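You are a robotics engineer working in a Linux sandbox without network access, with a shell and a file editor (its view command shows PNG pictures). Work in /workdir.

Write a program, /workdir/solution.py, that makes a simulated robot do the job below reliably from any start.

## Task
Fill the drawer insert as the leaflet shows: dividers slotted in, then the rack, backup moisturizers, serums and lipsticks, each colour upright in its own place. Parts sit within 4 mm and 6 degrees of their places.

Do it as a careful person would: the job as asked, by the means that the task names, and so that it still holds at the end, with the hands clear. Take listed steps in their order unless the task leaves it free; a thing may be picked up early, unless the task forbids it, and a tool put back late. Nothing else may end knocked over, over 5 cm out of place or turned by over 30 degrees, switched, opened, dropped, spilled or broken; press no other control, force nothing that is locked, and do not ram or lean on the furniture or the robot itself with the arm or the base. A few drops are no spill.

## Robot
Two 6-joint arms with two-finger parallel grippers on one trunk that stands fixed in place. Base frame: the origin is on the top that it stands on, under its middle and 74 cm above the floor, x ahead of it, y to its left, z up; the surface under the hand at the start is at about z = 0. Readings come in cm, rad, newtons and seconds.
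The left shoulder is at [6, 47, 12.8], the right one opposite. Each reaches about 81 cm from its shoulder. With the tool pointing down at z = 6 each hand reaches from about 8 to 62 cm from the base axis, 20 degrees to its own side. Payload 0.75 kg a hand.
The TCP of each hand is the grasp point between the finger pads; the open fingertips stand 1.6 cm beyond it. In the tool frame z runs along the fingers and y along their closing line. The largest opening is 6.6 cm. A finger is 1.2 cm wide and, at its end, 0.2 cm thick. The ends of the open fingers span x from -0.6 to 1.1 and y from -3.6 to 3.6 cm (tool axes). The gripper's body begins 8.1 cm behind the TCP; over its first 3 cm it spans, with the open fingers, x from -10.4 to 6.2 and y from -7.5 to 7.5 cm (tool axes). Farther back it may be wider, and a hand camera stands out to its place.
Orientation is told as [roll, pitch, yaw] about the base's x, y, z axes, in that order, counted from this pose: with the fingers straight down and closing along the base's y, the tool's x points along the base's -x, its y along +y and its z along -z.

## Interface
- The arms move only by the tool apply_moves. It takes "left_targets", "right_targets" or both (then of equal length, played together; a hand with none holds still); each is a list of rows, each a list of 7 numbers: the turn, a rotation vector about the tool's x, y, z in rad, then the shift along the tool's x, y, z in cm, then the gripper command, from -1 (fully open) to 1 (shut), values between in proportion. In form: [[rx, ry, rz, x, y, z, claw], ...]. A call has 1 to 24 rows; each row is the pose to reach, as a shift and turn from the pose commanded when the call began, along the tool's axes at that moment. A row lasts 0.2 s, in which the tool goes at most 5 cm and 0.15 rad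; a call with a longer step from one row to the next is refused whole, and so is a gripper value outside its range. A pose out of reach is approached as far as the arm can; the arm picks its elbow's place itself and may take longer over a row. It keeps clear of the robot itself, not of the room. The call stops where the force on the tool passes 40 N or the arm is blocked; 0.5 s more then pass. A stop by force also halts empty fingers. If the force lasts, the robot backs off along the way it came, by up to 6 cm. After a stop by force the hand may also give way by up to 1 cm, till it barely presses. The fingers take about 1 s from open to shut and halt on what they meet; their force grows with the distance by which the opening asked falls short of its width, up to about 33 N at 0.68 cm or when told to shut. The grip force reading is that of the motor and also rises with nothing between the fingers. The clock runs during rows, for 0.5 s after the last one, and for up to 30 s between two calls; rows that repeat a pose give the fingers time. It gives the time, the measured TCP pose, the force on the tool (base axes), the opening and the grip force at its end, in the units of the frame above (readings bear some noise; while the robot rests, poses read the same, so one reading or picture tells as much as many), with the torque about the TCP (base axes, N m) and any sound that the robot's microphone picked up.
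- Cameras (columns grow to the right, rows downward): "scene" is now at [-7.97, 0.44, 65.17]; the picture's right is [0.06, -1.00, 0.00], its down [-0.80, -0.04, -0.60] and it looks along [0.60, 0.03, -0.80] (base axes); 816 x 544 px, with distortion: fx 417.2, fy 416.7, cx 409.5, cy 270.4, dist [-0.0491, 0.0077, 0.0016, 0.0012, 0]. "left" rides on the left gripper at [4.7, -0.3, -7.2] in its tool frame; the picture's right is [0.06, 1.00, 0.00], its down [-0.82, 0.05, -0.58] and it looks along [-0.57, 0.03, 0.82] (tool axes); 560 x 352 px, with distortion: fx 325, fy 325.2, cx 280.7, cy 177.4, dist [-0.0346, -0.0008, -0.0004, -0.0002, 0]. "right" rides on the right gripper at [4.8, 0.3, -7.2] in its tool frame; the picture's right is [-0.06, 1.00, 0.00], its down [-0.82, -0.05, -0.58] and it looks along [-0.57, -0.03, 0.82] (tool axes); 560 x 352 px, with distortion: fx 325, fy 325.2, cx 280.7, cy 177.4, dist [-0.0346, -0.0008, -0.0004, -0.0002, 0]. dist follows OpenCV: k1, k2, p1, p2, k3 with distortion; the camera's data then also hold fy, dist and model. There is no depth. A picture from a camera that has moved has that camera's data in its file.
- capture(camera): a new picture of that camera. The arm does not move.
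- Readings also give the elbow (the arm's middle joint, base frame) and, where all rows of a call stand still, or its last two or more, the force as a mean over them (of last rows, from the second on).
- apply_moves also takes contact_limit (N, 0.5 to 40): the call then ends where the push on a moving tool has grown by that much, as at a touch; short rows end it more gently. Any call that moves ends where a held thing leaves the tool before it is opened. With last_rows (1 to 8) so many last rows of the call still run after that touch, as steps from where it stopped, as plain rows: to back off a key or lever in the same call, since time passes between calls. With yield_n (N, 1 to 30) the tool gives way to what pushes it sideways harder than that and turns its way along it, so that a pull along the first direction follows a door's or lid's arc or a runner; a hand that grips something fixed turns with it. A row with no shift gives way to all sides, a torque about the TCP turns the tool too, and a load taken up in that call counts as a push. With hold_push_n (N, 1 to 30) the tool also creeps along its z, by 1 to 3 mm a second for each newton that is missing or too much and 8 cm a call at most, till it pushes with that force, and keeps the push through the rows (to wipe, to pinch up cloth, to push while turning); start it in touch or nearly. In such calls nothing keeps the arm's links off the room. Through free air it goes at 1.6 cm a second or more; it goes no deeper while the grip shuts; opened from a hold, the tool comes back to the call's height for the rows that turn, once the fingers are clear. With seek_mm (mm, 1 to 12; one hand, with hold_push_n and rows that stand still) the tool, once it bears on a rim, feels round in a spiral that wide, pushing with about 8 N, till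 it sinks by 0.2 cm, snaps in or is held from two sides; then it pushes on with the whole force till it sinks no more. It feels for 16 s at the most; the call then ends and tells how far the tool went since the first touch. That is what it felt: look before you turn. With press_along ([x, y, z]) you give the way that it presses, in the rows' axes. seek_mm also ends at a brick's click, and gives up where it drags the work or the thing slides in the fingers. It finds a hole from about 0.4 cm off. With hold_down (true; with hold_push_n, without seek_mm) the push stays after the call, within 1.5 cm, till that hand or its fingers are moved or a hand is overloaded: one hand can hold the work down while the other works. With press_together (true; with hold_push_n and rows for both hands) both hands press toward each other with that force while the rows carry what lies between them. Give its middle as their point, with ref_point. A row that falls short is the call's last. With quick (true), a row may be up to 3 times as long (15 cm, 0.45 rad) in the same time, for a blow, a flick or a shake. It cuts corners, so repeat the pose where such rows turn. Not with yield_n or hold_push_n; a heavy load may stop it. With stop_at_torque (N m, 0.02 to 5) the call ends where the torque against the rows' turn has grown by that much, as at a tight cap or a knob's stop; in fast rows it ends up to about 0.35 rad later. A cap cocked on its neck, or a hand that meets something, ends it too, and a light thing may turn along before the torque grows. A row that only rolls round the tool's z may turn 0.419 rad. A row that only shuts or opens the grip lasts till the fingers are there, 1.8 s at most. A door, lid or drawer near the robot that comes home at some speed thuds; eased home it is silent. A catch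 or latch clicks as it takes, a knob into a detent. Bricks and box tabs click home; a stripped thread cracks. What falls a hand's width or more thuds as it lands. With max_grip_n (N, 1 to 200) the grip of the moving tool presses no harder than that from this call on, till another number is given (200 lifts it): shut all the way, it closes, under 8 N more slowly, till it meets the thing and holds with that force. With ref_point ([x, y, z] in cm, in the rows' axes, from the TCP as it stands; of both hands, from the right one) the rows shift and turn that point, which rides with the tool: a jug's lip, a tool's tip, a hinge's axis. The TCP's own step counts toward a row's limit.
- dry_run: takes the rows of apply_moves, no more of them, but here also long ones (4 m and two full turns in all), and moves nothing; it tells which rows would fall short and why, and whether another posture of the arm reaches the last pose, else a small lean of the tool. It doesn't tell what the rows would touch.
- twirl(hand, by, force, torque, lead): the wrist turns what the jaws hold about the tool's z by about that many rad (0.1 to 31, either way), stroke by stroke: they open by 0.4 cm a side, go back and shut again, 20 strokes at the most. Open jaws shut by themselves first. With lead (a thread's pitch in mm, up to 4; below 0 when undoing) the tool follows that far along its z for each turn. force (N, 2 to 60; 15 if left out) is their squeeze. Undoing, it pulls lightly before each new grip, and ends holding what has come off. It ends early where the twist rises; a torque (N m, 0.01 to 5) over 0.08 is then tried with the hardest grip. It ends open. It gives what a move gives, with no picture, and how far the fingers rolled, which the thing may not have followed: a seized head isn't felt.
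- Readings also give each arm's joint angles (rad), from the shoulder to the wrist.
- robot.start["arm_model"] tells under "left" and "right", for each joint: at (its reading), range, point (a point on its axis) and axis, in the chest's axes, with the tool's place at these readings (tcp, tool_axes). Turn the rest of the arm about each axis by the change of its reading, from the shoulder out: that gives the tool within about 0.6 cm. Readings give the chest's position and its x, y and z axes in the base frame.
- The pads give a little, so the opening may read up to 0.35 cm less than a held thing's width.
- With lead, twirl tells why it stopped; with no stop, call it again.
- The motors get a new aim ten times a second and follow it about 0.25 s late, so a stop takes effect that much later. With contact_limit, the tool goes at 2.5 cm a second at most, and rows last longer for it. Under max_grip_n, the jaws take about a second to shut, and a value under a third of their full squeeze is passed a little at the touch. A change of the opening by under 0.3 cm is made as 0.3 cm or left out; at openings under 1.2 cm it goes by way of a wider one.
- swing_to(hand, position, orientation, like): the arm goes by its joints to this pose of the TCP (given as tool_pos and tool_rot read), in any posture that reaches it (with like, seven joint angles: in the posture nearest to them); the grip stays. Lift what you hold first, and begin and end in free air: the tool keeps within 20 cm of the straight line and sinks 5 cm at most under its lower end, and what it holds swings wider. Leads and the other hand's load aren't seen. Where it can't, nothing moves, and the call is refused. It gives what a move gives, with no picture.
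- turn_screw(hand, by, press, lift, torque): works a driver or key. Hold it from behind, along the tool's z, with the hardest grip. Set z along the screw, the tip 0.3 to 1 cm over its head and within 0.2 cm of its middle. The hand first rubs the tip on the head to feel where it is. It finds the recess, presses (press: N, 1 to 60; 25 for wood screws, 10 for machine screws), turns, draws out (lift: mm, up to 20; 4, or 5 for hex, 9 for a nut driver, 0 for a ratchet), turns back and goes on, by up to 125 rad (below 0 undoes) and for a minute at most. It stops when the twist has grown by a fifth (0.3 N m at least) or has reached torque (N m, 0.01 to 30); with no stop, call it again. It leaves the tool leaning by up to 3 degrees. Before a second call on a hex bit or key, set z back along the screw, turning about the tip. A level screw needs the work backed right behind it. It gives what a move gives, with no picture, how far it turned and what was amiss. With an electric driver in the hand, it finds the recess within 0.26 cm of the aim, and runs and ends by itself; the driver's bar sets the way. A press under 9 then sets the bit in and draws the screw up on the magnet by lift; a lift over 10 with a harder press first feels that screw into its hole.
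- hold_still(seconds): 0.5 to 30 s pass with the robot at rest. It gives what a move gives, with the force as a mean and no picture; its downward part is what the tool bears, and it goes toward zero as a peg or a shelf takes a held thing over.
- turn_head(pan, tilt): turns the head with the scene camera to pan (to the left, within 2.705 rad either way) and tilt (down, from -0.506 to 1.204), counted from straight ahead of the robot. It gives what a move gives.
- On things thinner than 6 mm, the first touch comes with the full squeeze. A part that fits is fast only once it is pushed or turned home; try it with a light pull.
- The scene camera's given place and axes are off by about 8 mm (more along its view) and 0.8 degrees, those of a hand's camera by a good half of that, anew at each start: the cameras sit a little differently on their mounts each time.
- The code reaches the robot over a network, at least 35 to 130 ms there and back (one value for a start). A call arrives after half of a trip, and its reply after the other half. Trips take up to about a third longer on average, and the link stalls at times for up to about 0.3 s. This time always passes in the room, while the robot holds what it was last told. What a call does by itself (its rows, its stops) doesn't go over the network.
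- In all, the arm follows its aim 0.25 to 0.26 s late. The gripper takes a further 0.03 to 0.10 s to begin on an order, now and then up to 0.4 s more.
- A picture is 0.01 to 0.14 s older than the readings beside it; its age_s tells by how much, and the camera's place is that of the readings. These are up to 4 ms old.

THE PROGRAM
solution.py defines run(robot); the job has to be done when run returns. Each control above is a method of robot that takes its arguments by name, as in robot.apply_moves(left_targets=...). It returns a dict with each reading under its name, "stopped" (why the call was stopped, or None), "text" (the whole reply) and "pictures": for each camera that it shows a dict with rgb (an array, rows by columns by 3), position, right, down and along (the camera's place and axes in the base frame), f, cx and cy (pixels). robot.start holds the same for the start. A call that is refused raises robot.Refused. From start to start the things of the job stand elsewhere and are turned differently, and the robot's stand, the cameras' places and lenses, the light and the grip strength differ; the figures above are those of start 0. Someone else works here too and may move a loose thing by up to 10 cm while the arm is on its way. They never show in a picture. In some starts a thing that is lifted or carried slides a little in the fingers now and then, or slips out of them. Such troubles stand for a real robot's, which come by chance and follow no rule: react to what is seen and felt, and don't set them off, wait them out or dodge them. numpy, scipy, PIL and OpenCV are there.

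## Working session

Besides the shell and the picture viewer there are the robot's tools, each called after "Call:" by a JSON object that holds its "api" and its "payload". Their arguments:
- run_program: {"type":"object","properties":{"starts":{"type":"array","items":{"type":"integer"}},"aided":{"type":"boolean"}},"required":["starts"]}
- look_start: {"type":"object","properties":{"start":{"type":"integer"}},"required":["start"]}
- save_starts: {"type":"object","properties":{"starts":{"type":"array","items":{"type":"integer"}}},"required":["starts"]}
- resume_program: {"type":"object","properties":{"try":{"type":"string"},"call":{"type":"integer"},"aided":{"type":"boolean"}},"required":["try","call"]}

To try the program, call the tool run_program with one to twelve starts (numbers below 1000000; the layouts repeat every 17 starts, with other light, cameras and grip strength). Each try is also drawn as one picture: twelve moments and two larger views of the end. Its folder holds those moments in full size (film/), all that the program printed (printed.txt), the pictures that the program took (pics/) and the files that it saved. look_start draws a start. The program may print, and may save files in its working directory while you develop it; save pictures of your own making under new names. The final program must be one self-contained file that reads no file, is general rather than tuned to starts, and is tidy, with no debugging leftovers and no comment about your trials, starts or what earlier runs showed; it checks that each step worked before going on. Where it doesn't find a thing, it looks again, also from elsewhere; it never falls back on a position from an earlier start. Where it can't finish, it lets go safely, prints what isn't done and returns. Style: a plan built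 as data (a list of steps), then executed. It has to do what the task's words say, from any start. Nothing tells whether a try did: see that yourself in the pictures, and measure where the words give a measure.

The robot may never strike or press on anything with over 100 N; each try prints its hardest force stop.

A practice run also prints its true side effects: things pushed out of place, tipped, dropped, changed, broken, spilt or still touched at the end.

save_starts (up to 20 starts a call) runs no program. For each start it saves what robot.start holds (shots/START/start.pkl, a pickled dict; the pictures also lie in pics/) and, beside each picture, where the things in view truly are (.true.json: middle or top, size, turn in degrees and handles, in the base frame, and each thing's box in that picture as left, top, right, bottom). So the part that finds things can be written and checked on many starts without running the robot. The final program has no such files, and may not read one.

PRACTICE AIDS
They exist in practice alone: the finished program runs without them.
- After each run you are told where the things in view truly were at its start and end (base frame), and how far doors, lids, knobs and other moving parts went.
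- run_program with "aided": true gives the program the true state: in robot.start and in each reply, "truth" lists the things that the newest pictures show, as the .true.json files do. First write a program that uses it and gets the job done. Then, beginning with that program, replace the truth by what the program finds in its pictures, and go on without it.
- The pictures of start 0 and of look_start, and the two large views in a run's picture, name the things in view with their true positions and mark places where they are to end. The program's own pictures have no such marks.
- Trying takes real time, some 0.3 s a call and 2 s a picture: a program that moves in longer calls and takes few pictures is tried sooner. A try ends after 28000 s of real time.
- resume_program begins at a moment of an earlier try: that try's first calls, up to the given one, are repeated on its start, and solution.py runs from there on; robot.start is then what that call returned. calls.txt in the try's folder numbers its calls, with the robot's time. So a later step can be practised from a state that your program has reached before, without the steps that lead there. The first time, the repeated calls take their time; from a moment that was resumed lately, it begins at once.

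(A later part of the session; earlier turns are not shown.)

```bash
cd /workdir; cat src/c_beliefs.py src/d_vision.py src/e_finding.py
```

```text
# ----------------------------------------------------------------------------
# Uncertain frames: arms, cameras and things share one covariance
# ----------------------------------------------------------------------------


class Beliefs:
    def __init__(self):
        self.frames, self.cov = [], np.zeros((0, 0))

    def enrol(self, frame):
        self.frames.append(frame)
        self.cov = np.pad(self.cov, (0, 6))
        return slice(len(self.cov) - 6, len(self.cov))

    def correct(self, change):
        for frame in self.frames:
            if change[frame.slot].any():
                frame.correct(change[frame.slot])

    def observe(self, J, miss, noise):
        """Takes in that J times the change of the states is miss, give or take noise (a covariance)."""
        gain = self.cov @ J.T @ np.linalg.inv(J @ self.cov @ J.T + noise)
        self.cov = self.cov - gain @ J @ self.cov
        self.cov = (self.cov + self.cov.T) / 2
        self.correct(gain @ miss)

    def save(self):
        return self.cov.copy(), [(frame.parent, frame.local) for frame in self.frames]

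    def restore(self, saved):
        self.cov = saved[0].copy()
        for frame, (parent, local) in zip(self.frames, saved[1]):
            frame.parent, frame.local = parent, local

    def doubt(self, frame, base=None):
        """The covariance of a frame's pose, in the base axes, as seen from another frame."""
        J = frame.jacobian()
        if base is not None:
            J = J - lever(frame.T[:3, 3] - base.T[:3, 3]) @ base.jacobian()
        return J @ self.cov @ J.T


class Frame:
    """A pose relative to a parent frame. Its state is a nudge in the parent's axes."""

    def __init__(self, beliefs, parent=None, local=None, doubt=None, shape=None):
        self.beliefs, self.parent, self.shape = beliefs, parent, shape
        self.local = pose() if local is None else local
        self.slot = beliefs.enrol(self)
        if doubt is not None:
            self.loosen(doubt)

    @property
    def T(self):
        return self.local if self.parent is None else self.parent.T @ self.local

    def correct(self, change):
        self.local = nudged(self.local, change)

    def _inherited(self, parent):
        if parent is None:
            return np.zeros((6, len(self.beliefs.cov))), np.eye(6)
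        T = parent.T
        return lever(self.T[:3, 3] - T[:3, 3]) @ parent.jacobian(), np.kron(np.eye(2), T[:3, :3])

    def jacobian(self):
        """How the frame is nudged in the base axes by the states of all frames."""
        J, axes = self._inherited(self.parent)
        J[:, self.slot] += axes
        return J

    def loosen(self, doubt):
        self.beliefs.cov[self.slot, self.slot] += doubt

    def fade(self, kept, doubt):
        """Keeps only a share of what is known, and draws the rest anew from doubt."""
        cov = self.beliefs.cov
        cov[self.slot] *= kept
        cov[:, self.slot] *= kept
        self.loosen((1 - kept ** 2) * doubt)

    def reset(self, local, doubt, parent=None):
        self.parent, self.local = parent, local
        self.fade(0.0, doubt)

    def unpin(self, guess, doubt):
        """Takes back a guess of the place on the table. It came from the cameras, so it says nothing about them."""
        self.beliefs.observe(self.jacobian()[:2], (guess - self.T)[:2, 3], -1.03 * doubt[:2, :2])

    def attach(self, parent):
        """From now on the frame rides with this parent, or rests if there is none."""
        inherited, axes = self._inherited(parent)
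        change = np.eye(len(self.beliefs.cov))
        change[self.slot] = axes.T @ (self.jacobian() - inherited)
        self.beliefs.cov = change @ self.beliefs.cov @ change.T
        self.local, self.parent = (self.T if parent is None else inverse(parent.T) @ self.T), parent


# ----------------------------------------------------------------------------
# Pictures, and fitting the models' edges to them
# ----------------------------------------------------------------------------


def told_pose(picture):
    u, _, vt = np.linalg.svd(np.array([picture[k] for k in ('right', 'down', 'along')], float).T)
    return pose(picture['position'], u @ vt)


class View:
    """A picture, the frame from which it was taken, and how the arms stood then."""

    def __init__(self, picture, frame, camera=None, postures=None):
        self.frame, self.camera, self.postures = frame, camera, postures
        self.rgb = np.asarray(picture['rgb'], np.float32)
        self.smooth = cv2.GaussianBlur(self.rgb, (0, 0), 0.6)
        self.size = np.array(self.rgb.shape[1::-1])
        self.focal = np.array([picture['f'], picture.get('fy', picture['f'])], float)
        self.centre = np.array([picture['cx'], picture['cy']], float)
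        self.dist = np.array(picture.get('dist', np.zeros(5)), float)

    @property
    def T(self):
        return self.frame.T

    def _bend(self, xy):
        k1, k2, p1, p2, k3 = self.dist
        x, y = xy[..., 0], xy[..., 1]
        r2 = np.minimum(x * x + y * y, 3.0)
        k = 1 + r2 * (k1 + r2 * (k2 + r2 * k3))
        return np.stack([x * k + 2 * p1 * x * y + p2 * (r2 + 2 * x * x),
                         y * k + p1 * (r2 + 2 * y * y) + 2 * p2 * x * y], -1)

    def project(self, points):
        """Pixels and depths of points of the base frame."""
        c = apply(inverse(self.T), points)
        z = c[..., 2]
        return self._bend(c[..., :2] / np.maximum(z, 0.3)[..., None]) * self.focal + self.centre, z

    def rays(self, pixels):
        want = (np.asarray(pixels, float) - self.centre) / self.focal
        xy = want.copy()
        for _ in range(6):
            xy += want - self._bend(xy)
        return unit(np.concatenate([xy, np.ones_like(xy[..., :1])], -1)) @ self.T[:3, :3].T

    def shows(self, pixels, depth, margin=3):
        return (depth > 1) & np.all((pixels > margin) & (pixels < self.size - 1 - margin), -1)

    def sample(self, pixels, image=None):
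        image = self.smooth if image is None else image
        flat = np.asarray(pixels, np.float32).reshape(-1, 2)
        count = len(flat)
        flat = np.concatenate([flat, np.zeros((512 - count % 512, 2), np.float32)]).reshape(-1, 512, 2)
        out = cv2.remap(image, flat, None, cv2.INTER_LINEAR, borderMode=cv2.BORDER_REPLICATE)
        return out.reshape((-1,) + image.shape[2:])[:count].reshape(np.shape(pixels)[:-1] + image.shape[2:])


HOLLOW_TRUST = 0.5


class Edges:
    """Points on the visible edges of a thing, each with the steps in the picture that may be it."""

    CHOICES = 4

    def __init__(self, view, thing, scene, step=5.0):
        self.view, self.thing = view, thing
        eye = view.T[:3, 3]
        points, tangents = thing.shape.outline(apply(inverse(thing.T), eye))
        pixels, depth = view.project(apply(thing.T, points))
        along = view.project(apply(thing.T, points + tangents))[0] - pixels
        length = np.linalg.norm(along, axis=1)
        keep = view.shows(pixels, depth) & (length > 0.25 * np.linalg.norm(tangents, axis=1) * view.focal[0] / np.maximum(depth, 1))
        keep &= np.diff(np.floor(np.cumsum(np.where(keep, np.minimum(length / step, 1), 0))), prepend=0) > 0
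        index = np.flatnonzero(keep)
        pixels, across = pixels[index], unit(along[index]) @ [[0, 1.0], [-1.0, 0]]
        to_point = apply(thing.T, points[index]) - eye
        reach = np.linalg.norm(to_point, axis=1)
        rays = np.concatenate([unit(to_point), view.rays(pixels - 1.3 * across), view.rays(pixels + 1.3 * across)])
        t, material, normal, _ = (np.split(x, 3) for x in cast(scene, eye, rays))
        differs = (material[1] != material[2]) | (np.sum(normal[1] * normal[2], 1) < 0.7)
        drop = np.minimum(t[1], 500) - np.minimum(t[2], 500)
        drop = np.sign(drop) * (np.abs(drop) > 1.0 + 0.02 * reach)
        keep = (t[0] > reach - 0.06) & (differs | (drop != 0))
        tone = [TONES[material[k]] + np.outer(SIDE_SHADE * (np.maximum(normal[k][:, 2], 0) - 1), [1, 0, 0]) for k in (1, 2)]
        self.index, self.across = index[keep], across[keep]
        self.points = points[self.index]
        self.sides = np.stack([material[1], material[2]], 1)[keep]
        self.change = (tone[1] - tone[0] + np.outer(drop * DROP_SHADE, [1, 0, 0]))[keep]
        self.leeway = (TONE_SPREADS[material[1]] ** 2 + TONE_SPREADS[material[2]] ** 2)[keep]
        self.trust = np.where(t[1] + t[2] < 2 * reach, HOLLOW_TRUST, 1.0)[keep]
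        self.leeway[:, 0] += 0.03 * (np.sum((normal[1] - normal[2]) ** 2, 1) + np.abs(drop))[keep]

    def __len__(self):
        return len(self.points)

    def search(self, reach):
        """Finds the steps within reach pixels and how much each looks like the expected one."""
        view, n = self.view, len(self)
        pixels = view.project(apply(self.thing.T, self.points))[0]
        s = np.arange(-reach - 3, reach + 3.1, 0.5)
        line = pixels[:, None] + s[:, None] * self.across[:, None]
        along = (self.across @ [[0, 1.0], [-1.0, 0]])[:, None]
        profile = sum(view.sample(line + k * along) for k in (-2, -1, 0, 1, 2)) / 5
        slope = np.linalg.norm(profile[:, 7:-5] - profile[:, 5:-7], axis=2)
        tone = tones(profile)
        change = tone[:, 12:] - tone[:, :-12]
        change[..., 0] = tone[:, 10:-2, 0] - tone[:, 2:-10, 0]
        leeway = self.leeway[:, None] + (0.25 * self.change[:, None]) ** 2
        miss = np.sum((change - self.change[:, None]) ** 2 / leeway, 2)
        strength = np.sum((change / TONE_NOISE) ** 2, 2)
        rival = cv2.dilate(slope, np.ones((1, 13), np.uint8))
        crisp = slope - 0.5 * cv2.blur(slope, (13, 1))
        crisp = np.maximum(crisp, 0) ** 2
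        weight = (1 + miss / 6) ** -3 * strength / (strength + 9) * crisp / (crisp + 6 + (0.2 * rival) ** 2)
        before, at, after = slope[:, :-2], slope[:, 1:-1], slope[:, 2:]
        peak = (at > before) & (at >= after) & view.shows(line[:, 7:-7], 9.0, 1)
        weight = np.where(peak, weight[:, 1:-1], 0)
        place = s[7:-7] + 0.25 * np.clip((before - after) / np.minimum(before - 2 * at + after, -1e-6), -1, 1)
        best = np.argsort(-weight, 1)[:, :self.CHOICES + reach // 8]
        self.weight = np.take_along_axis(weight, best, 1)
        self.found = np.take_along_axis(place, best, 1) + np.sum(pixels * self.across, 1)[:, None]

    def misses(self):
        """The distances from the points to the steps found."""
        pixels = self.view.project(apply(self.thing.T, self.points))[0]
        return (self.found - np.sum(pixels * self.across, 1)[:, None]) * self.trust[:, None]

    def slopes(self):
        """How far the points move across their edges with a nudge of the thing, and of the camera."""
        T = self.thing.T
        world = apply(T, self.points)
        pixels = self.view.project(world + np.r_[np.zeros((1, 3)), np.eye(3) * 0.01][:, None])[0]
        level = np.sum(pixels * self.across, 2)
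        grad = (level[1:] - level[0]).T / 0.01 * self.trust[:, None]
        return np.c_[grad, np.cross(world - T[:3, 3], grad)], -np.c_[grad, np.cross(world - self.view.T[:3, 3], grad)]

    def support(self, width=1.0):
        """For each point, how well the picture bears it out (0 to 1)."""
        near = np.exp(-0.5 * (self.misses() / width) ** 2)
        return np.max(np.minimum(self.weight * 4, 1) * near, 1)


EDGE_NOISE = 0.9
OUTLIER = 0.02
# Points of one thing err together, so all of them tell no more than this many independent ones.
POINTS_WORTH = 120


class Steps:
    """The steps found near all edge points, as a linear problem in unknowns of unit variance."""

    def __init__(self, miss, weight, worth, J, mean):
        self.miss, self.weight, self.worth, self.J, self.mean = miss, weight, worth, J, mean

    def settle(self, x, width):
        """Robust least squares in which each point leans on the steps near it."""
        for w in np.r_[np.geomspace(width, 0.8, 7), 0.7, 0.7]:
            r = self.miss - (self.J @ x)[:, None]
            p = self.weight * np.exp(-0.5 * (r / w) ** 2)
            p *= self.worth[:, None] / (p.sum(1, keepdims=True) + OUTLIER)
            noise = max(w, EDGE_NOISE) ** 2
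            H = (self.J * p.sum(1)[:, None]).T @ self.J / noise + np.eye(len(x))
            x = x + np.linalg.solve(H, self.J.T @ np.sum(p * r, 1) / noise + self.mean - x)
        return x, H

    def merits(self, tries, width, skip=1):
        r = self.miss[::skip, :, None] - (self.J[::skip] @ tries.T)[:, None]
        p = np.sum(self.weight[::skip, :, None] * np.exp(-0.5 * (r / width) ** 2), 1)
        return 0.5 * skip * self.worth[::skip] @ np.log1p(p / OUTLIER) - 0.5 * np.sum((tries - self.mean) ** 2, 1)

    def solve(self, doubt, share, random):
        """The best of many starts, for points that may be off by doubt pixels."""
        size = len(self.mean)
        starts, width = [np.zeros(size)], float(np.clip(doubt, 1.2, 3.0))
        if doubt <= 1.2:
            return self.settle(starts[0], width)
        tries = random.normal(size=(int(min(1500, 60 * doubt)), size)) * share
        width = max(1.5, 0.3 * doubt)
        order = np.argsort(-self.merits(tries, width, max(1, len(self.J) // 300)))
        starts += list(tries[order[:int(min(12, 3 + doubt))]])
        results = []
        for _ in range(3):
            results += [self.settle(x, width) for x in starts]
            x, H = results[int(np.argmax(self.merits(np.array([r[0] for r in results]), 0.8)))]
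            results, width = [(x, H)], min(width, 2.0)
            loose = np.eye(size) + (H - np.eye(size)) * min(0.1, 0.6 / self.worth.sum())
            starts = x + random.normal(size=(8, size)) @ np.linalg.cholesky(np.linalg.inv(loose)).T
        return x, H


class Fit:
    """Corrects the beliefs so that the edges of things lie on the edges in pictures.

    pairs lists (view, thing) to match; scene(view) gives the placed shapes that may hide them.
    With a seed, the fit begins at a pose drawn from the beliefs and not at the likeliest one."""

    def __init__(self, beliefs, pairs, scene, rounds=3, seed=0, step=5.0):
        frames = list(dict.fromkeys(f for view, thing in pairs for f in (view.frame, thing)))
        used = np.flatnonzero(np.any([f.jacobian() for f in frames], (0, 1)))
        values, vectors = np.linalg.eigh(beliefs.cov[np.ix_(used, used)])
        values, vectors = values[values > 1e-11], vectors[:, values > 1e-11]
        to_states = beliefs.cov[:, used] @ vectors / np.sqrt(values)
        random = np.random.default_rng(seed)
        self.moved, H = random.normal(size=len(values)) * (seed > 0), np.eye(len(values))
        beliefs.correct(to_states @ self.moved)
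        for turn in range(rounds):
            shapes = {view: scene(view) for view in dict(pairs)}
            self.nudges = {f: f.jacobian() @ to_states for f in frames}
            self.edges = [e for e in (Edges(view, thing, shapes[view], step) for view, thing in pairs) if len(e)]
            if not self.edges:
                break
            doubts = [np.sqrt(np.percentile(np.sum(self._slopes(e) ** 2, 1), 80)) * 0.3 ** turn for e in self.edges]
            for e, doubt in zip(self.edges, doubts):
                e.search(int(np.clip(3 * doubt + 3, 4, 70)))
            x, H = self.steps().solve(max(doubts), 0.4 ** turn, random)
            self.moved += x
            beliefs.correct(to_states @ x)
        beliefs.cov -= to_states @ (np.eye(len(H)) - np.linalg.inv(H)) @ to_states.T

    def _slopes(self, edges):
        by_thing, by_camera = edges.slopes()
        return by_thing @ self.nudges[edges.thing] + by_camera @ self.nudges[edges.view.frame]

    def steps(self):
        most = max(e.weight.shape[1] for e in self.edges)

        def stack(rows):
            return np.concatenate([np.pad(r, ((0, 0), (0, most - r.shape[1]))) for r in rows])

        worth = np.concatenate([np.full(len(e), POINTS_WORTH / (POINTS_WORTH + len(e))) for e in self.edges])
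        return Steps(stack(e.misses() for e in self.edges), stack(e.weight for e in self.edges), worth,
                     np.concatenate([self._slopes(e) for e in self.edges]), -self.moved)

    def support(self, thing=None, view=None):
        """How well the pictures bear out the edges (0 to 1), and how many points were looked at."""
        each = [e.support() for e in self.edges if thing in (None, e.thing) and view in (None, e.view)]
        each = np.concatenate(each + [np.zeros(0)])
        return each.sum() / max(len(each), 1), len(each)


# ----------------------------------------------------------------------------
# Finding things by their colours and shapes
# ----------------------------------------------------------------------------

GROUNDS = (MATERIAL['table'], MATERIAL['mat'])
DEEPEST_SHADE = 0.8


class Evidence:
    """How much more the pixels of a view look like a material than like what is known to be there."""

    STEP, MOST = 2, 2.5

    def __init__(self, view, scene):
        self.view, self.eye = view, view.T[:3, 3]
        tone = tones(view.smooth[::self.STEP, ::self.STEP])
        self.grid = tone.shape[:2]
        self.rays = view.rays(np.indices(self.grid)[::-1].reshape(2, -1).T * self.STEP)
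        self.depth, self.material, _, self.owner = cast(scene, self.eye, self.rays)
        self.tone = self._relit(tone.reshape(-1, 3))
        self.likeness = self._likeness(self.tone)
        self.best, self._gains = self.likeness.max(0), {}
        self.grounds = GROUNDS if MATERIAL['mat'] in self.material else GROUNDS[:1]
        self._explain()

    def _relit(self, tone):
        """Takes out the colour cast, the uneven light and the shadows, as the table and the mat show them."""
        ground = np.isin(self.material, GROUNDS + (MATERIAL['wood'],))
        miss = tone - TONES[self.material]
        some = miss[ground][::max(1, ground.sum() // 400)] if ground.any() else miss[:1]
        crowd = np.exp(-0.5 * np.sum(((some[:, None] - some) / [0.4, 0.04, 0.03]) ** 2, 2))
        light = np.average(some, 0, crowd[np.argmax(crowd.sum(1))])
        miss -= light
        bare = ground * np.exp(-0.5 * np.sum((miss / TONE_SPREADS[self.material])[:, 1:] ** 2, 1))
        level = np.zeros(len(tone))
        for size, brighter, darker in ((31, 0.3, 0.45), (9, 0.12, 0.3)):
            rest = miss[:, 0] - level
            weight = bare * np.exp(-0.5 * (rest / np.where(rest > 0, brighter, darker)) ** 2)
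            total, count = (cv2.blur(cv2.blur(np.float32(x).reshape(self.grid), (size, size)), (size, size)).ravel()
                            for x in (weight * rest, weight))
            level += total / (count + 0.05)
        return np.float32(tone - light - np.outer(level, [1, 0, 0]))

    @staticmethod
    def _likeness(tone):
        """The log density of each pixel's tones for each material."""
        shade = np.outer(~np.isin(np.arange(len(TONES)), GROUNDS), [0.4 * SIDE_SHADE, 0, 0])
        centre, scale = TONES - shade, np.hypot(TONE_SPREADS, shade)
        terms = np.float32(np.c_[np.ones_like(centre), -2 * centre, centre ** 2] / np.tile(scale, 3) ** 2)
        miss = terms @ np.c_[tone ** 2, tone, np.ones_like(tone)].T
        density = (1 + miss / 12) ** -7.5 / np.float32(np.prod(scale, 1))[:, None]
        return np.log(density + 0.3 * density[MATERIAL['unknown']] + 0.3)

    def _explain(self):
        self.known = np.full(len(self.rays), -np.inf, np.float32)
        for material in np.unique(self.material):
            size = 9 if material in (MATERIAL['robot'], MATERIAL['unknown']) else 3
            near = cv2.dilate(np.uint8(self.material == material).reshape(self.grid), np.ones((size, size))).ravel() > 0
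            like = self.likeness[list(self.grounds) if material in GROUNDS else [material]].max(0)
            if material not in GROUNDS:
                like = np.where((like > self.best - self.MOST) | (material == MATERIAL['unknown']), self.best, like)
            np.maximum(self.known, like, out=self.known, where=near)
        self._gains = {}

    def add(self, placed):
        depth, material, _, _ = cast([placed], self.eye, self.rays)
        closer = depth < self.depth
        self.depth[closer], self.material[closer] = depth[closer], material[closer]
        self._explain()

    def gain(self, material):
        """Little is lost where it may be in the shade or bear a white label; nothing is gained where another fits better."""
        if material not in self._gains:
            like, miss = self.likeness[material], self.tone - TONES[material]
            shade = np.clip(-miss[:, 0], 0, DEEPEST_SHADE)
            miss += np.outer(shade, [1, 0.4 * TONES[material, 1], 0.4 * TONES[material, 2]])
            least = np.clip(0.5 * (3 - np.sum((miss / TONE_SPREADS[material]) ** 2, 1)), -self.MOST, -0.1)
            least[self.likeness[MATERIAL['rubber']] > self.best - 1.0] = -0.1
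            self._gains[material] = np.float32(np.clip(like - self.known, least, np.maximum(like - self.best + self.MOST, 0)))
        return self._gains[material]

    def _gain_at(self, materials, at):
        gain = np.zeros(at.shape, np.float32)
        for material in np.unique(materials):
            gain[..., materials == material] = self.gain(material)[at[..., materials == material]]
        return gain

    def rough(self, points, materials):
        """The mean gain at the points of each of many guesses."""
        pixels, depth = self.view.project(points)
        column, row = np.moveaxis(np.clip(np.rint(pixels / self.STEP), 0, np.array(self.grid[::-1]) - 1).astype(int), -1, 0)
        at = row * self.grid[1] + column
        seen = self.view.shows(pixels, depth, 0) & (np.linalg.norm(points - self.eye, axis=-1) < self.depth[at] + 1.0)
        return np.mean(self._gain_at(materials, at) * seen, 1)

    def exact(self, placed):
        """The gain over the part of a shape that is in sight, and that part's area (cm2)."""
        depth, material, _, _ = cast([placed], self.eye, self.rays)
        at = np.flatnonzero(depth < self.depth + 0.3)
        area = (depth[at] * self.STEP / self.view.focal[0]) ** 2 * (self.rays[at] @ self.view.T[:3, 2]) ** 3
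        return np.array([area @ self._gain_at(material[at], at), area.sum()])

    def agreement(self, index):
        """The share of the pixels of the scene's shape with this index that look like it, and their number."""
        at = np.flatnonzero(self.owner == index)
        bare = self.likeness[np.ix_(GROUNDS, at)].max(0)
        alike = self.likeness[self.material[at], at] > np.maximum(bare, self.best[at] - self.MOST)
        return alike.sum() / max(len(at), 1), len(at)


class Search:
    """The poses at which a shape at rest explains the most. Guesses are rows of x, y and yaw."""

    def __init__(self, shape, kind, evidences, ground, random):
        self.shape, self.kind, self.evidences, self.ground, self.random = shape, kind, evidences, ground, random
        self.points, self.materials = shape.filling(int(np.clip(50 * shape.radius, 300, 2000)), random)
        self.main = np.bincount(self.materials).argmax()
        self.poses = [T for stance in kind.stances for T in self._best(stance)]
        self.poses.sort(key=lambda T: -self.score(T)[0])

    def score(self, T):
        return sum(e.exact(Placed(self.shape, T)) for e in self.evidences)

    def _spread(self, stance, guesses, points):
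        """Where points of the shape lie for each guess."""
        local = (points - self.shape.middle) @ stance.R.T
        c, s = np.cos(guesses[:, 2:]), np.sin(guesses[:, 2:])
        level = self.ground(guesses[:, :2])[:, None] + stance.lift + (stance.R @ self.shape.middle)[2]
        return np.stack([guesses[:, :1] + c * local[..., 0] - s * local[..., 1],
                         guesses[:, 1:2] + s * local[..., 0] + c * local[..., 1], level + local[..., 2]], -1)

    def _seeds(self, stance, evidence, count):
        """Guesses that put some point of the shape on a pixel of its main colour."""
        gain = cv2.blur(evidence.gain(self.main).reshape(evidence.grid), (3, 2)).ravel()
        weight = np.maximum(gain, 0) ** 2 * np.isin(evidence.material, GROUNDS + (MATERIAL['wood'],)) + 1e-9
        rays = evidence.rays[self.random.choice(len(gain), count, p=weight / weight.sum())]
        points = self.random.choice(self.points[self.materials == self.main], count)[:, None]
        guesses = np.c_[np.zeros((count, 2)), self.random.uniform(-np.pi, np.pi, count)]
        for _ in range(2):
            at = self._spread(stance, guesses, points)[:, 0]
            reach = (at[:, 2:] - evidence.eye[2]) / np.minimum(rays[:, 2:], -0.05)
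            guesses[:, :2] += (evidence.eye + reach * rays - at)[:, :2]
        return guesses

    def _rough(self, stance, guesses, count):
        points = self._spread(stance, guesses, self.points[:count])
        inside = np.all((points[..., :2] > WORK_AREA[0]) & (points[..., :2] < WORK_AREA[1]), (1, 2))
        return np.where(inside, sum(e.rough(points, self.materials[:count]) for e in self.evidences), -np.inf)

    def _distinct(self, stance, guesses, merits, count, apart):
        chosen, turns = [], self.kind.turns if stance is UPRIGHT else 1
        for _ in range(count):
            best = int(np.argmax(merits))
            if chosen and merits[best] == -np.inf:
                break
            chosen.append(guesses[best])
            gap = guesses - guesses[best]
            merits = np.where((np.hypot(gap[:, 0], gap[:, 1]) < apart) & (np.abs(wrap(gap[:, 2] * turns)) < 0.6), -np.inf, merits)
        return np.array(chosen)

    def _improved(self, stance, guesses, share, count):
        """Tries random steps along the shape's own axes, and keeps the best for each guess."""
        extent = np.abs(stance.R @ (self.shape.high - self.shape.low))[:2]
        steps = self.random.normal(size=(len(guesses), 24, 3)) * share * np.r_[extent + 3, (extent.min() + 3) / self.shape.radius]
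        steps *= np.eye(4, 3, dtype=bool)[np.arange(24) % 4] | (np.arange(24)[:, None] % 4 == 3)
        steps *= 0.15 ** self.random.random((len(guesses), 24, 1))
        steps[:, 0] = 0
        c, s = np.cos(guesses[:, 2:]), np.sin(guesses[:, 2:])
        along, across, turn = np.moveaxis(steps, -1, 0)
        tries = guesses[:, None] + np.stack([c * along - s * across, s * along + c * across, turn], -1)
        merits = self._rough(stance, tries.reshape(-1, 3), count).reshape(len(guesses), -1)
        return tries[np.arange(len(guesses)), merits.argmax(1)], merits.max(1)

    def twins(self, T):
        """Poses that are easily taken for this one: turned end for end, or moved on by one hole."""
        if MATERIAL['hole'] in self.materials:
            return [T @ pose((s * HOLE_PITCH, 0, 0)) for s in (1, -1)]
        if T[2, 2] < 0.5:
            pivot = pose(apply(T, (0, 0, self.points[self.materials == self.main, 2].max() / 2)))
            return [pivot @ pose(R=rot_z(np.pi)) @ inverse(pivot) @ T]
        return [T @ pose(R=rot_z(np.pi))] if self.kind.turns == 1 else []

    def _best(self, stance):
        few, apart = len(self.points) // 5, min(0.5 * self.shape.radius, 2.5)
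        guesses = np.concatenate([self._seeds(stance, e, 1500 // len(self.evidences)) for e in self.evidences])
        merits = self._rough(stance, guesses, few)
        for kept, count, shares in ((16, few, (0.5, 0.5, 0.4, 0.3, 0.2)), (4, len(self.points), (0.3, 0.3, 0.2, 0.2, 0.1, 0.1))):
            guesses = self._distinct(stance, guesses, merits, kept, apart)
            for share in shares:
                guesses, merits = self._improved(stance, guesses, share, count)
        guesses = self._distinct(stance, guesses, merits, 3, 0.6 * apart)
        origins = self._spread(stance, guesses, np.zeros((1, 3)))[:, 0]
        return [pose(p, rot_z(yaw) @ stance.R) for p, yaw in zip(origins, guesses[:, 2])]
```

```bash
cd /workdir; cat src/f_hand.py src/g_arm.py src/h_world.py
```

```text
# ----------------------------------------------------------------------------
# The robot's build
# ----------------------------------------------------------------------------

SHOULDERS = {'left': np.array([6.0, 47.0, 12.8]), 'right': np.array([6.0, -47.0, 12.8])}
UPPER_ARM, FOREARM, WRIST = np.array([5.955, 0.0, 30.0]), 30.0, 19.975
JOINT_LOW = np.array([-3.0, -1.7, 0.45, -2.95, 0.25, -3.0])
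JOINT_HIGH = np.array([3.0, 1.17, 3.0, 2.95, 2.12, 3.0])
FULL_GAP = 6.6


def links(side, q):
    """The frames of the upper arm, the forearm and the tool."""
    upper = pose(SHOULDERS[side], rot_z(q[0]) @ rot_y(q[1]))
    fore = upper @ pose(UPPER_ARM, rot_y(q[2]) @ rot_z(q[3]))
    R = rot_y(q[4]) @ rot_z(q[5])
    return upper, fore, fore @ pose(FOREARM * UP + WRIST * R[:, 2], R)


def forward(side, q):
    return links(side, q)[2]


def joint_nudges(side, q):
    """How each joint nudges the tool."""
    upper, fore, tool = links(side, q)
    wrist = apply(fore, FOREARM * UP)
    axes = np.array([UP, upper[:3, 1], upper[:3, 1], fore[:3, 2], fore[:3, 1], tool[:3, 2]])
    pivots = np.array([upper[:3, 3], upper[:3, 3], fore[:3, 3], wrist, wrist, wrist])
    return np.r_[np.cross(axes, tool[:3, 3] - pivots).T, axes.T]


def backward(side, T):
    """The joint angles for a tool pose; the arm is stretched out where it is too far."""
    w = T[:3, 3] - WRIST * T[:3, 2] - SHOULDERS[side]
    upper, crook = norm(UPPER_ARM), np.arctan2(UPPER_ARM[0], UPPER_ARM[2])
    bend = np.arccos(np.clip((w @ w - upper ** 2 - FOREARM ** 2) / (2 * upper * FOREARM), -1, 1))
    lean = np.arctan2(np.hypot(w[0], w[1]), w[2]) - np.arctan2(FOREARM * np.sin(bend), upper + FOREARM * np.cos(bend))
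    M = (rot_z(heading(w)) @ rot_y(lean + bend)).T @ T[:3, :3]
    return np.array([heading(w), lean - crook, bend + crook, heading(M[:, 2]),
                     np.arccos(np.clip(M[2, 2], -1, 1)), np.arctan2(M[2, 1], -M[2, 0])])


def leeway(q):
    """The least distance of a joint from its limit."""
    return float(np.min(np.minimum(q - JOINT_LOW, JOINT_HIGH - q)))


def read_pose(reply, side):
    roll, pitch, yaw = reply[side + '_tool_rot']
    return pose(reply[side + '_tool_pos'], rot_z(yaw) @ rot_y(pitch) @ rot_x(roll) @ TOOL_DOWN)


class Joints(Frame):
    """The end of an arm. Its state is what the joints' readings are off by; its parent is the arm's foot."""

    def __init__(self, foot, side, doubt):
        super().__init__(foot.beliefs, foot, np.zeros(6), doubt)
        self.side, self.q, self._cached = side, np.zeros(6), ((None,) * 3, None)

    def at(self, q):
        return self.parent.T @ shifted(forward(self.side, q + self.local), -SHOULDERS[self.side])

    def solve(self, T):
        return backward(self.side, shifted(inverse(self.parent.T) @ T, SHOULDERS[self.side])) - self.local

    @property
    def T(self):
        state = self.q, self.local, self.parent.local
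        if any(now is not then for now, then in zip(state, self._cached[0])):
            self._cached = state, self.at(self.q)
        return self._cached[1]

    def correct(self, change):
        self.local = self.local + change

    def jacobian(self):
        J = self._inherited(self.parent)[0]
        J[:, self.slot] = joint_nudges(self.side, self.q + self.local)
        return J


# A finger in its own frame, whose origin is the inner middle of its tip; and the rest of the hand.
TIP = pose((0.54, 0.0, 1.55), rot_y(0.037))
FINGERS = {s: Shape(block('robot', (-0.51, 0.51), (0.0, s * 0.06), (0.0, -6.4), (-2.6, 1.965), (s * 0.652, s * 3.19)))
           for s in (1, -1)}
KNUCKLES = {s: Shape(block('robot', (-2.7, 2.2), (s * 0.6, s * 3.0), (-6.0, -7.0), (-3.2, 2.7), (s * 0.7, s * 3.0)),
                     block('robot', (-3.2, 2.7), (s * 0.7, s * 3.0), (-7.0, -8.4)),
                     block('robot', (-2.5, 2.0), (s * 0.7, s * 3.0), (-8.4, -10.0))) for s in (1, -1)}
PALM = Shape(block('robot', (-3.0, 3.0), (-7.5, 7.5), (-8.1, -11.2)),
             block('robot', (-3.2, 3.2), (-3.2, 3.2), (-11.2, -23.0)),
             block('robot', (4.0, 6.2), (-1.0, 1.0), (-7.4, -9.4)),
             block('robot', (-11.8, -6.2), (-2.6, 2.6), (-9.0, -14.5)))
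LIMBS = (Shape(cone('robot', (-3.0, 32.0), 3.6)), Shape(cone('robot', (-3.0, 33.0), 3.4)))


def finger_pose(sign, gap):
    return shifted(TIP, (0, sign * gap / 2, 0))


def arm_parts(side, q, tool, gap):
    """The placed shapes of an arm."""
    parts = [Placed(PALM, tool)] + [Placed(*limb) for limb in zip(LIMBS, links(side, q))]
    return parts + [Placed(shapes[s], tool @ finger_pose(s, gap)) for shapes in (FINGERS, KNUCKLES) for s in (1, -1)]


def hand_skin(gap):
    """Points all over the hand, in the tool's frame."""
    parts = [apply(finger_pose(s, gap), shapes[s].skin(spacing))
             for shapes, spacing in ((FINGERS, 0.45), (KNUCKLES, 1.0)) for s in (1, -1)]
    return np.concatenate(parts + [PALM.skin(1.2)])
# ----------------------------------------------------------------------------
# Moving an arm
# ----------------------------------------------------------------------------

FOOT_DOUBT = spread((0.55, 0.3, 0.15), (0.003, 0.005, 0.007))
JOINT_DOUBT = spread((0.009, 0.007, 0.006), (0.04, 0.03, 0.045))
FLEX_DOUBT = spread(0.1, 0.004)
FLEX_REACH = 1.0
MOUNT_DOUBT = spread((0.35, 0.35, 0.45), 0.006)

# Friction: how far a joint's aim has to lead it, upward and downward.
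LEAD_UP = np.array([0.004, 0.006, 0.007, 0.003, 0.004, 0.003])
LEAD_DOWN = np.array([-0.004, -0.017, -0.007, -0.003, -0.004, -0.003])
LEAD_REST = (LEAD_UP + LEAD_DOWN) / 2
STILL = 0.002
ROWS_PER_CALL, ROW_SHIFT, ROW_TURN = 24, 4.0, 0.12


class Trouble(Exception):
    """Something didn't go as planned; the step may be tried again."""


class Arm:
    def __init__(self, robot, beliefs, side):
        self.robot, self.side = robot, side
        self.joints = Joints(Frame(beliefs, None, pose(SHOULDERS[side]), FOOT_DOUBT), side, JOINT_DOUBT)
        self.tool = Frame(beliefs, self.joints, doubt=FLEX_DOUBT)
        self.told_mount = inverse(read_pose(robot.start, side)) @ told_pose(robot.start['pictures'][side])
        self.camera = Frame(beliefs, self.tool, self.told_mount, MOUNT_DOUBT)
        self.fingers = {s: Frame(beliefs, self.tool, shape=shape) for s, shape in FINGERS.items()}
        self.read(robot.start)
        self.aim, self.claw, self.load = self.q + LEAD_REST, -1.0, None

    @property
    def q(self):
        return self.joints.q

    def _update(self, T):
        for frame in self.camera.beliefs.frames:
            if frame.parent is self.camera:
                frame.attach(None)
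        q = backward(self.side, T)
        kept = np.exp(-norm(q - self.q) / FLEX_REACH)
        self.tool.local = nudged(pose(), kept * offset(self.tool.local, pose()))
        self.tool.fade(kept, FLEX_DOUBT)
        self.joints.q = q

    def read(self, reply):
        self._update(read_pose(reply, self.side))
        self.gap, self.force = reply[self.side + '_finger_gap'], np.array(reply[self.side + '_ft_force'])
        for s, finger in self.fingers.items():
            finger.local = finger_pose(s, self.gap)

    def read_picture(self, picture):
        self._update(told_pose(picture) @ inverse(self.told_mount))

    def tool_at(self, q):
        """Where the tool truly is at these joint readings."""
        return self.joints.at(q) @ self.tool.local

    def solve(self, T):
        """The joint readings at which the tool truly is at T."""
        return self.joints.solve(T @ inverse(self.tool.local))

    def parts(self, q=None, gap=None):
        q = self.q if q is None else q
        return arm_parts(self.side, q + self.joints.local, self.tool_at(q), self.gap if gap is None else gap)

    def skin(self, q, gap=None, whole=False):
        """Points on the hand and the forearm, or on the whole arm."""
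        upper, fore, _ = links(self.side, q + self.joints.local)
        parts = [apply(self.tool_at(q), hand_skin(self.gap if gap is None else gap)), apply(fore, LIMBS[1].skin(2.0))]
        return np.concatenate(parts + [apply(upper, LIMBS[0].skin(2.0))] * whole)

    def _send(self, aims, **options):
        """Plays joint aims as rows, in as few calls as the limits allow. Returns why it stopped early."""
        aims = list(aims)
        while aims:
            start, rows = inverse(forward(self.side, self.aim)), []
            while aims and len(rows) < ROWS_PER_CALL and (not rows or norm(rows[-1][:3]) < 2.2):
                step = offset(forward(self.side, aims[0]), forward(self.side, self.aim))
                share = 1 / np.ceil(max(norm(step[:3]) / ROW_SHIFT, norm(step[3:]) / ROW_TURN, 1))
                self.aim = aims.pop(0) if share == 1 else self.aim + share * (aims[0] - self.aim)
                T = start @ forward(self.side, self.aim)
                rows.append(np.r_[rot_log(T[:3, :3]), T[:3, 3], self.claw].tolist())
            reply = self.robot.apply_moves(**{self.side + '_targets': rows}, **options)
            self.read(reply)
            note('move', self.side, len(rows), self.aim, self.q, self.gap, self.force, reply['stopped'], reply['text'])  #DBG
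            short = norm(offset(forward(self.side, self.aim), forward(self.side, self.q))[:3]) > 3.0
            if reply['stopped'] or short:
                self.aim = self.q + LEAD_REST
                return reply['stopped'] or 'the arm fell short'
        return None

    def follow(self, path, learn=0.0, **options):
        """Follows a path of joint readings, with the aims leading by the joints' friction.

        learn is the share of the final miss that is put down to a wrong idea of the aim."""
        aims, anchor, lead = [], self.q.copy(), LEAD_REST.copy()
        for q in path:
            change = q - anchor
            pull = np.clip(change / STILL, -1, 1)
            moving = np.abs(pull) == 1
            lead = np.where(moving | (np.abs(lead - LEAD_REST) < (LEAD_UP - LEAD_REST) * 0.999),
                            LEAD_REST + pull * (LEAD_UP - LEAD_REST), lead)
            anchor = np.where(moving, q, anchor)
            aims.append(q + lead)
        stopped = self._send(aims, **options)
        if stopped:
            raise Trouble(f'the {self.side} arm was stopped: {stopped}')
        self.aim = self.aim + learn * (self.q - path[-1])

    def line(self, T, pace=2.5, start=None):
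        """A straight, eased path of the tool, at about pace cm a row."""
        start = self.tool.T if start is None else start
        step = offset(T, start)
        count = int(np.ceil(max(norm(step[:3]), 25 * norm(step[3:])) / pace + 0.5))
        return [self.solve(nudged(start, step * t)) for t in eased(count)]

    def sweep(self, q, start=None):
        """An eased path by the joints."""
        start = self.q if start is None else start
        poses = [forward(self.side, start + t * (q - start)) for t in np.linspace(0, 1, 7)]
        steps = np.array([offset(b, a) for a, b in zip(poses, poses[1:])])
        length = np.sum(np.maximum(np.linalg.norm(steps[:, :3], axis=1) / ROW_SHIFT, np.linalg.norm(steps[:, 3:], axis=1) / ROW_TURN))
        return [start + t * (q - start) for t in eased(int(1.15 * length + 2.5))]

    def set_gap(self, gap, **options):
        self.claw = float(np.clip(1 - 2 * gap / FULL_GAP, -1, 1))
        self.aim = self.q + LEAD_REST if options.pop('relax', False) else self.aim
        self._send([self.aim] * 2, **options)


def eased(count):
    """Shares of a way, in steps that grow at first and shrink at last."""
    speed = np.minimum(np.minimum(np.arange(count) + 1, count - np.arange(count)), 3)
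    return np.cumsum(speed) / speed.sum()


# ----------------------------------------------------------------------------
# The world as the robot believes it to be
# ----------------------------------------------------------------------------

HEAD_DOUBT = spread(0.9, 0.013)
SHOT_DOUBT = spread(0.015, 0.0007)
SHOTS_KEPT = 20

Match = namedtuple('Match', 'merit support count gain T beliefs')


class Thing(Frame):
    def __init__(self, beliefs, name, kind):
        super().__init__(beliefs, shape=KINDS[kind].build(name))
        self.name, self.kind, self.found = name, kind, False

    @property
    def middle(self):
        return apply(self.T, self.shape.middle)


class World:
    def __init__(self, robot):
        self.robot, self.beliefs, self.random = robot, Beliefs(), np.random.default_rng(0)
        self.arms = {side: Arm(robot, self.beliefs, side) for side in SHOULDERS}
        self.things = {name: Thing(self.beliefs, name, kind) for name, kind in INVENTORY}
        self.mat, self.insert, self.rack = (self.things[name] for name in ('mat', 'insert', 'rack'))
        self.head, self.unexplored, self.room = Frame(self.beliefs), True, pose((36.0, 0.0, 0.0))
        self.shots = [Frame(self.beliefs) for _ in range(SHOTS_KEPT)]

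    def other(self, arm):
        return next(other for other in self.arms.values() if other is not arm)

    def known(self, without=()):
        return [thing for thing in self.things.values() if thing.found and thing not in without]

    def of_kind(self, kind):
        return [thing for thing in self.things.values() if thing.kind == kind]

    def skins(self, without=()):
        """Points all over the things that rest on the table or the mat."""
        things = [t for t in self.known(without) if t is not self.mat and t.parent is None]
        return np.concatenate([apply(t.T, t.shape.skin(0.25)) for t in things] + [[(0.0, 0.0, -9.0)]])

    def ground(self, xy):
        """The height of the table, the mat or the insert's floor at these places."""
        level = np.zeros(len(xy))
        for thing, half, height in ((self.mat, MAT_HALF, MAT_HEIGHT), (self.insert, INNER, FLOOR)):
            if thing.found:
                T = thing.T
                level[np.all(np.abs((xy - T[:2, 3]) @ T[:2, :2]) < half, 1)] = T[2, 3] + height
        return level

    @property
    def wall(self):
        return self.room[1, 3] + WALL

    def fixtures(self):
        return [Placed(shape, self.room) for shape in FURNITURE] + [Placed(shape, pose()) for shape in FEET]

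    def aim_head(self, pan, tilt):
        self.robot.turn_head(pan=pan, tilt=tilt)
        self.robot.hold_still(seconds=0.5)
        self.head.reset(told_pose(self.robot.capture(camera='scene')['pictures']['scene']), HEAD_DOUBT)

    def look(self, *cameras):
        views = []
        for camera in cameras:
            picture = self.robot.capture(camera=camera)['pictures'][camera]
            note('PIC', camera, '-')  #DBG
            if camera in self.arms:
                self.arms[camera].read_picture(picture)
            self.shots.append(self.shots.pop(0))
            self.shots[-1].reset(pose(), SHOT_DOUBT, self.arms[camera].camera if camera in self.arms else self.head)
            views.append(View(picture, self.shots[-1], camera, {side: (arm.q, arm.gap) for side, arm in self.arms.items()}))
        return views

    def scene(self, view, without=()):
        """The placed shapes that a view shows: the things first."""
        shapes = [Placed(thing.shape, thing.T) for thing in self.known(without)]
        shapes += [Placed(TABLE, self.room)] + self.fixtures()
        for side, (q, gap) in view.postures.items():
            arm = self.arms[side]
            tool = view.T @ inverse(arm.camera.local) if side == view.camera else arm.tool_at(q)
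            shapes += arm_parts(side, q + arm.joints.local, tool, gap)
        return shapes

    def fit(self, views, things, rounds=3, tries=1):
        """Fits things to views; of several tries the best is kept."""
        pairs, before, results = list(product(views, things)), self.beliefs.save(), []
        for seed in range(tries):
            self.beliefs.restore(before)
            fit = Fit(self.beliefs, pairs, self.scene, rounds, seed)
            results.append((fit.support()[0], fit, self.beliefs.save()))
        _, fit, after = max(results, key=lambda result: result[0])
        self.beliefs.restore(after)
        return fit

    def support(self, views, thing, step=3.0):
        """For points on a thing's visible edges, how well the views bear them out where the thing is believed to be."""
        each = [np.zeros(0)]
        for edges in (Edges(view, thing, self.scene(view), step) for view in views):
            if len(edges):
                edges.search(4)
                each.append(edges.support())
        return np.concatenate(each)

    def check_way_round(self, thing, views):
        """Turns a thing end for end, if its edges fit better so."""
        as_it_is, merits = thing.local, []
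        choices = [as_it_is, as_it_is @ pose(R=rot_z(np.pi))]
        for thing.local in choices:
            merits.append(np.sum(self.support(views, thing, 1.0) - 0.45))
        note('SEARCH', 'WAY', thing.name, np.round(merits, 1))  #DBG
        thing.local = choices[int(np.argmax(merits))]

    def _rest_doubt(self, thing, T, propped):
        """How far a thing may be from a guess: if it lies level, or if it is propped up."""
        corners, size = apply(T, thing.shape.skin(2.0))[:, :2], thing.shape.radius
        yaw, tilt = min(0.25, 0.8 / size), min(0.25, 0.4 * (1 + propped) / size)
        if propped or thing is self.insert or np.ptp(self.ground(np.r_[corners + 0.4, corners - 0.4])) > 0.1:
            doubt = spread(0.4, (tilt, tilt, yaw))
        else:
            doubt = spread((0.4, 0.4, 0.03), (0.004, 0.004, yaw))
        if thing.kind == 'rack' and not propped:
            doubt[:3, :3] += np.outer(T[:3, 0], T[:3, 0]) * (0.3 * HOLE_PITCH) ** 2
        return doubt

    def fit_mat(self, views, T):
        """The mat's edges are rounded, so they aren't allowed to correct the cameras."""
        before, self.mat.found = self.beliefs.save(), True
        self.mat.reset(T, spread((0.8, 2.5, 0.0), (0.0, 0.0, 0.02)))
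        support = self.fit(views, [self.mat], 4).support()[0]
        T = self.mat.T
        self.beliefs.restore(before)
        self.mat.reset(T, spread(0.0, 0.0))
        self.mat.found, self.room = support > 0.15, pose(T[:3, 3])
        note('SEARCH', 'mat', T[:2, 3], support)  #DBG

    def _search_holder(self, holder, views, evidences):
        """A holder is easiest to find together with its dividers."""
        bare, holder.shape = holder.shape, holder_shape(HOLDERS[holder.kind], filled=True)
        self._search(holder, views, evidences)
        holder.shape = bare

    def _free_slots(self, thing):
        slots = [self.things[name].T @ pose((0, y, 0)) for name, holder in HOLDERS.items()
                 if holder.holds == thing.kind and self.things[name].found for y in holder.slots]
        return [T for T in slots if all(norm(other.T[:3, 3] - T[:3, 3]) > 1.5 for other in self.of_kind(thing.kind) if other.found)]

    def _search(self, thing, views, evidences):
        """Looks for one thing. Of the likely poses, the one whose colours and edges fit best is taken."""
        search = Search(thing.shape, KINDS[thing.kind], evidences, self.ground, self.random)
        before, results, taken = self.beliefs.save(), [], cKDTree(self.skins([thing]))

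        def attempt(T, propped=False):
            self.beliefs.restore(before)
            doubt = self._rest_doubt(thing, T, propped)
            thing.reset(T, doubt)
            support, count = self.fit(views, [thing]).support()
            thing.unpin(T, doubt)
            gain, area = search.score(thing.T)
            if np.mean(taken.query(apply(thing.T, thing.shape.skin(1.0)), distance_upper_bound=0.4)[0] < 0.4) > 0.4:
                support = gain = 0.0
            merit = 0.3 * gain + (support - 0.3) * count * np.clip(0.4 + 3 * gain / max(area, 1.0), 0.0, 1.0)
            note('ATTEMPT', thing.name, apply(T, thing.shape.middle), thing.middle, thing.T[2, 2], heading(thing.T[:3, 0] + thing.T[:3, 2]), support, count, gain)  #DBG
            results.append(Match(merit - propped * (0.04 * abs(merit) + 6), support, count, gain / max(area, 1.0), thing.T, self.beliefs.save()))
            results.sort(key=lambda match: -match.merit)

        least = 0.5 * search.score(search.poses[0])[0]
        guesses = self._free_slots(thing) + search.poses[:1] + [T for T in search.poses[1:4] if search.score(T)[0] >= least]
        thing.found = True
        for T in guesses[:5]:
            attempt(T)
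        for T in search.twins(results[0].T):
            attempt(T)
        if results[0].support < 0.55 and thing is not self.insert:
            attempt(results[0].T, propped=True)
        best = results[0]
        thing.found = best.count >= 12 and best.gain > 0.02 and best.support + 0.25 * min(best.gain, 1.0) > 0.6
        self.beliefs.restore(best.beliefs if thing.found else before)
        note('SEARCH', thing.name, thing.found, thing.middle, f'tilt {np.degrees(angle_between(thing.T[:3, 2], UP)):.0f} sup {best.support:.2f} n {best.count} gain {best.gain:.2f}', np.round([r[0] for r in results]))  #DBG

    def find(self, things, views):
        """Looks for things all over the table. Returns those that weren't found."""
        for thing in things:
            thing.found = False
        evidences = None
        for thing in things:
            evidences = evidences or [Evidence(view, self.scene(view)) for view in views]
            if thing is self.mat:
                self.fit_mat(views, Search(thing.shape, KINDS['mat'], evidences, self.ground, self.random).poses[0])
            elif thing.kind in HOLDERS:
                self._search_holder(thing, views, evidences)
            else:
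                self._search(thing, views, evidences)
            if thing in (self.mat, self.insert):
                evidences = None
            elif thing.found:
                for evidence in evidences:
                    evidence.add(Placed(thing.shape, thing.T))
        return [thing for thing in things if not thing.found]
```

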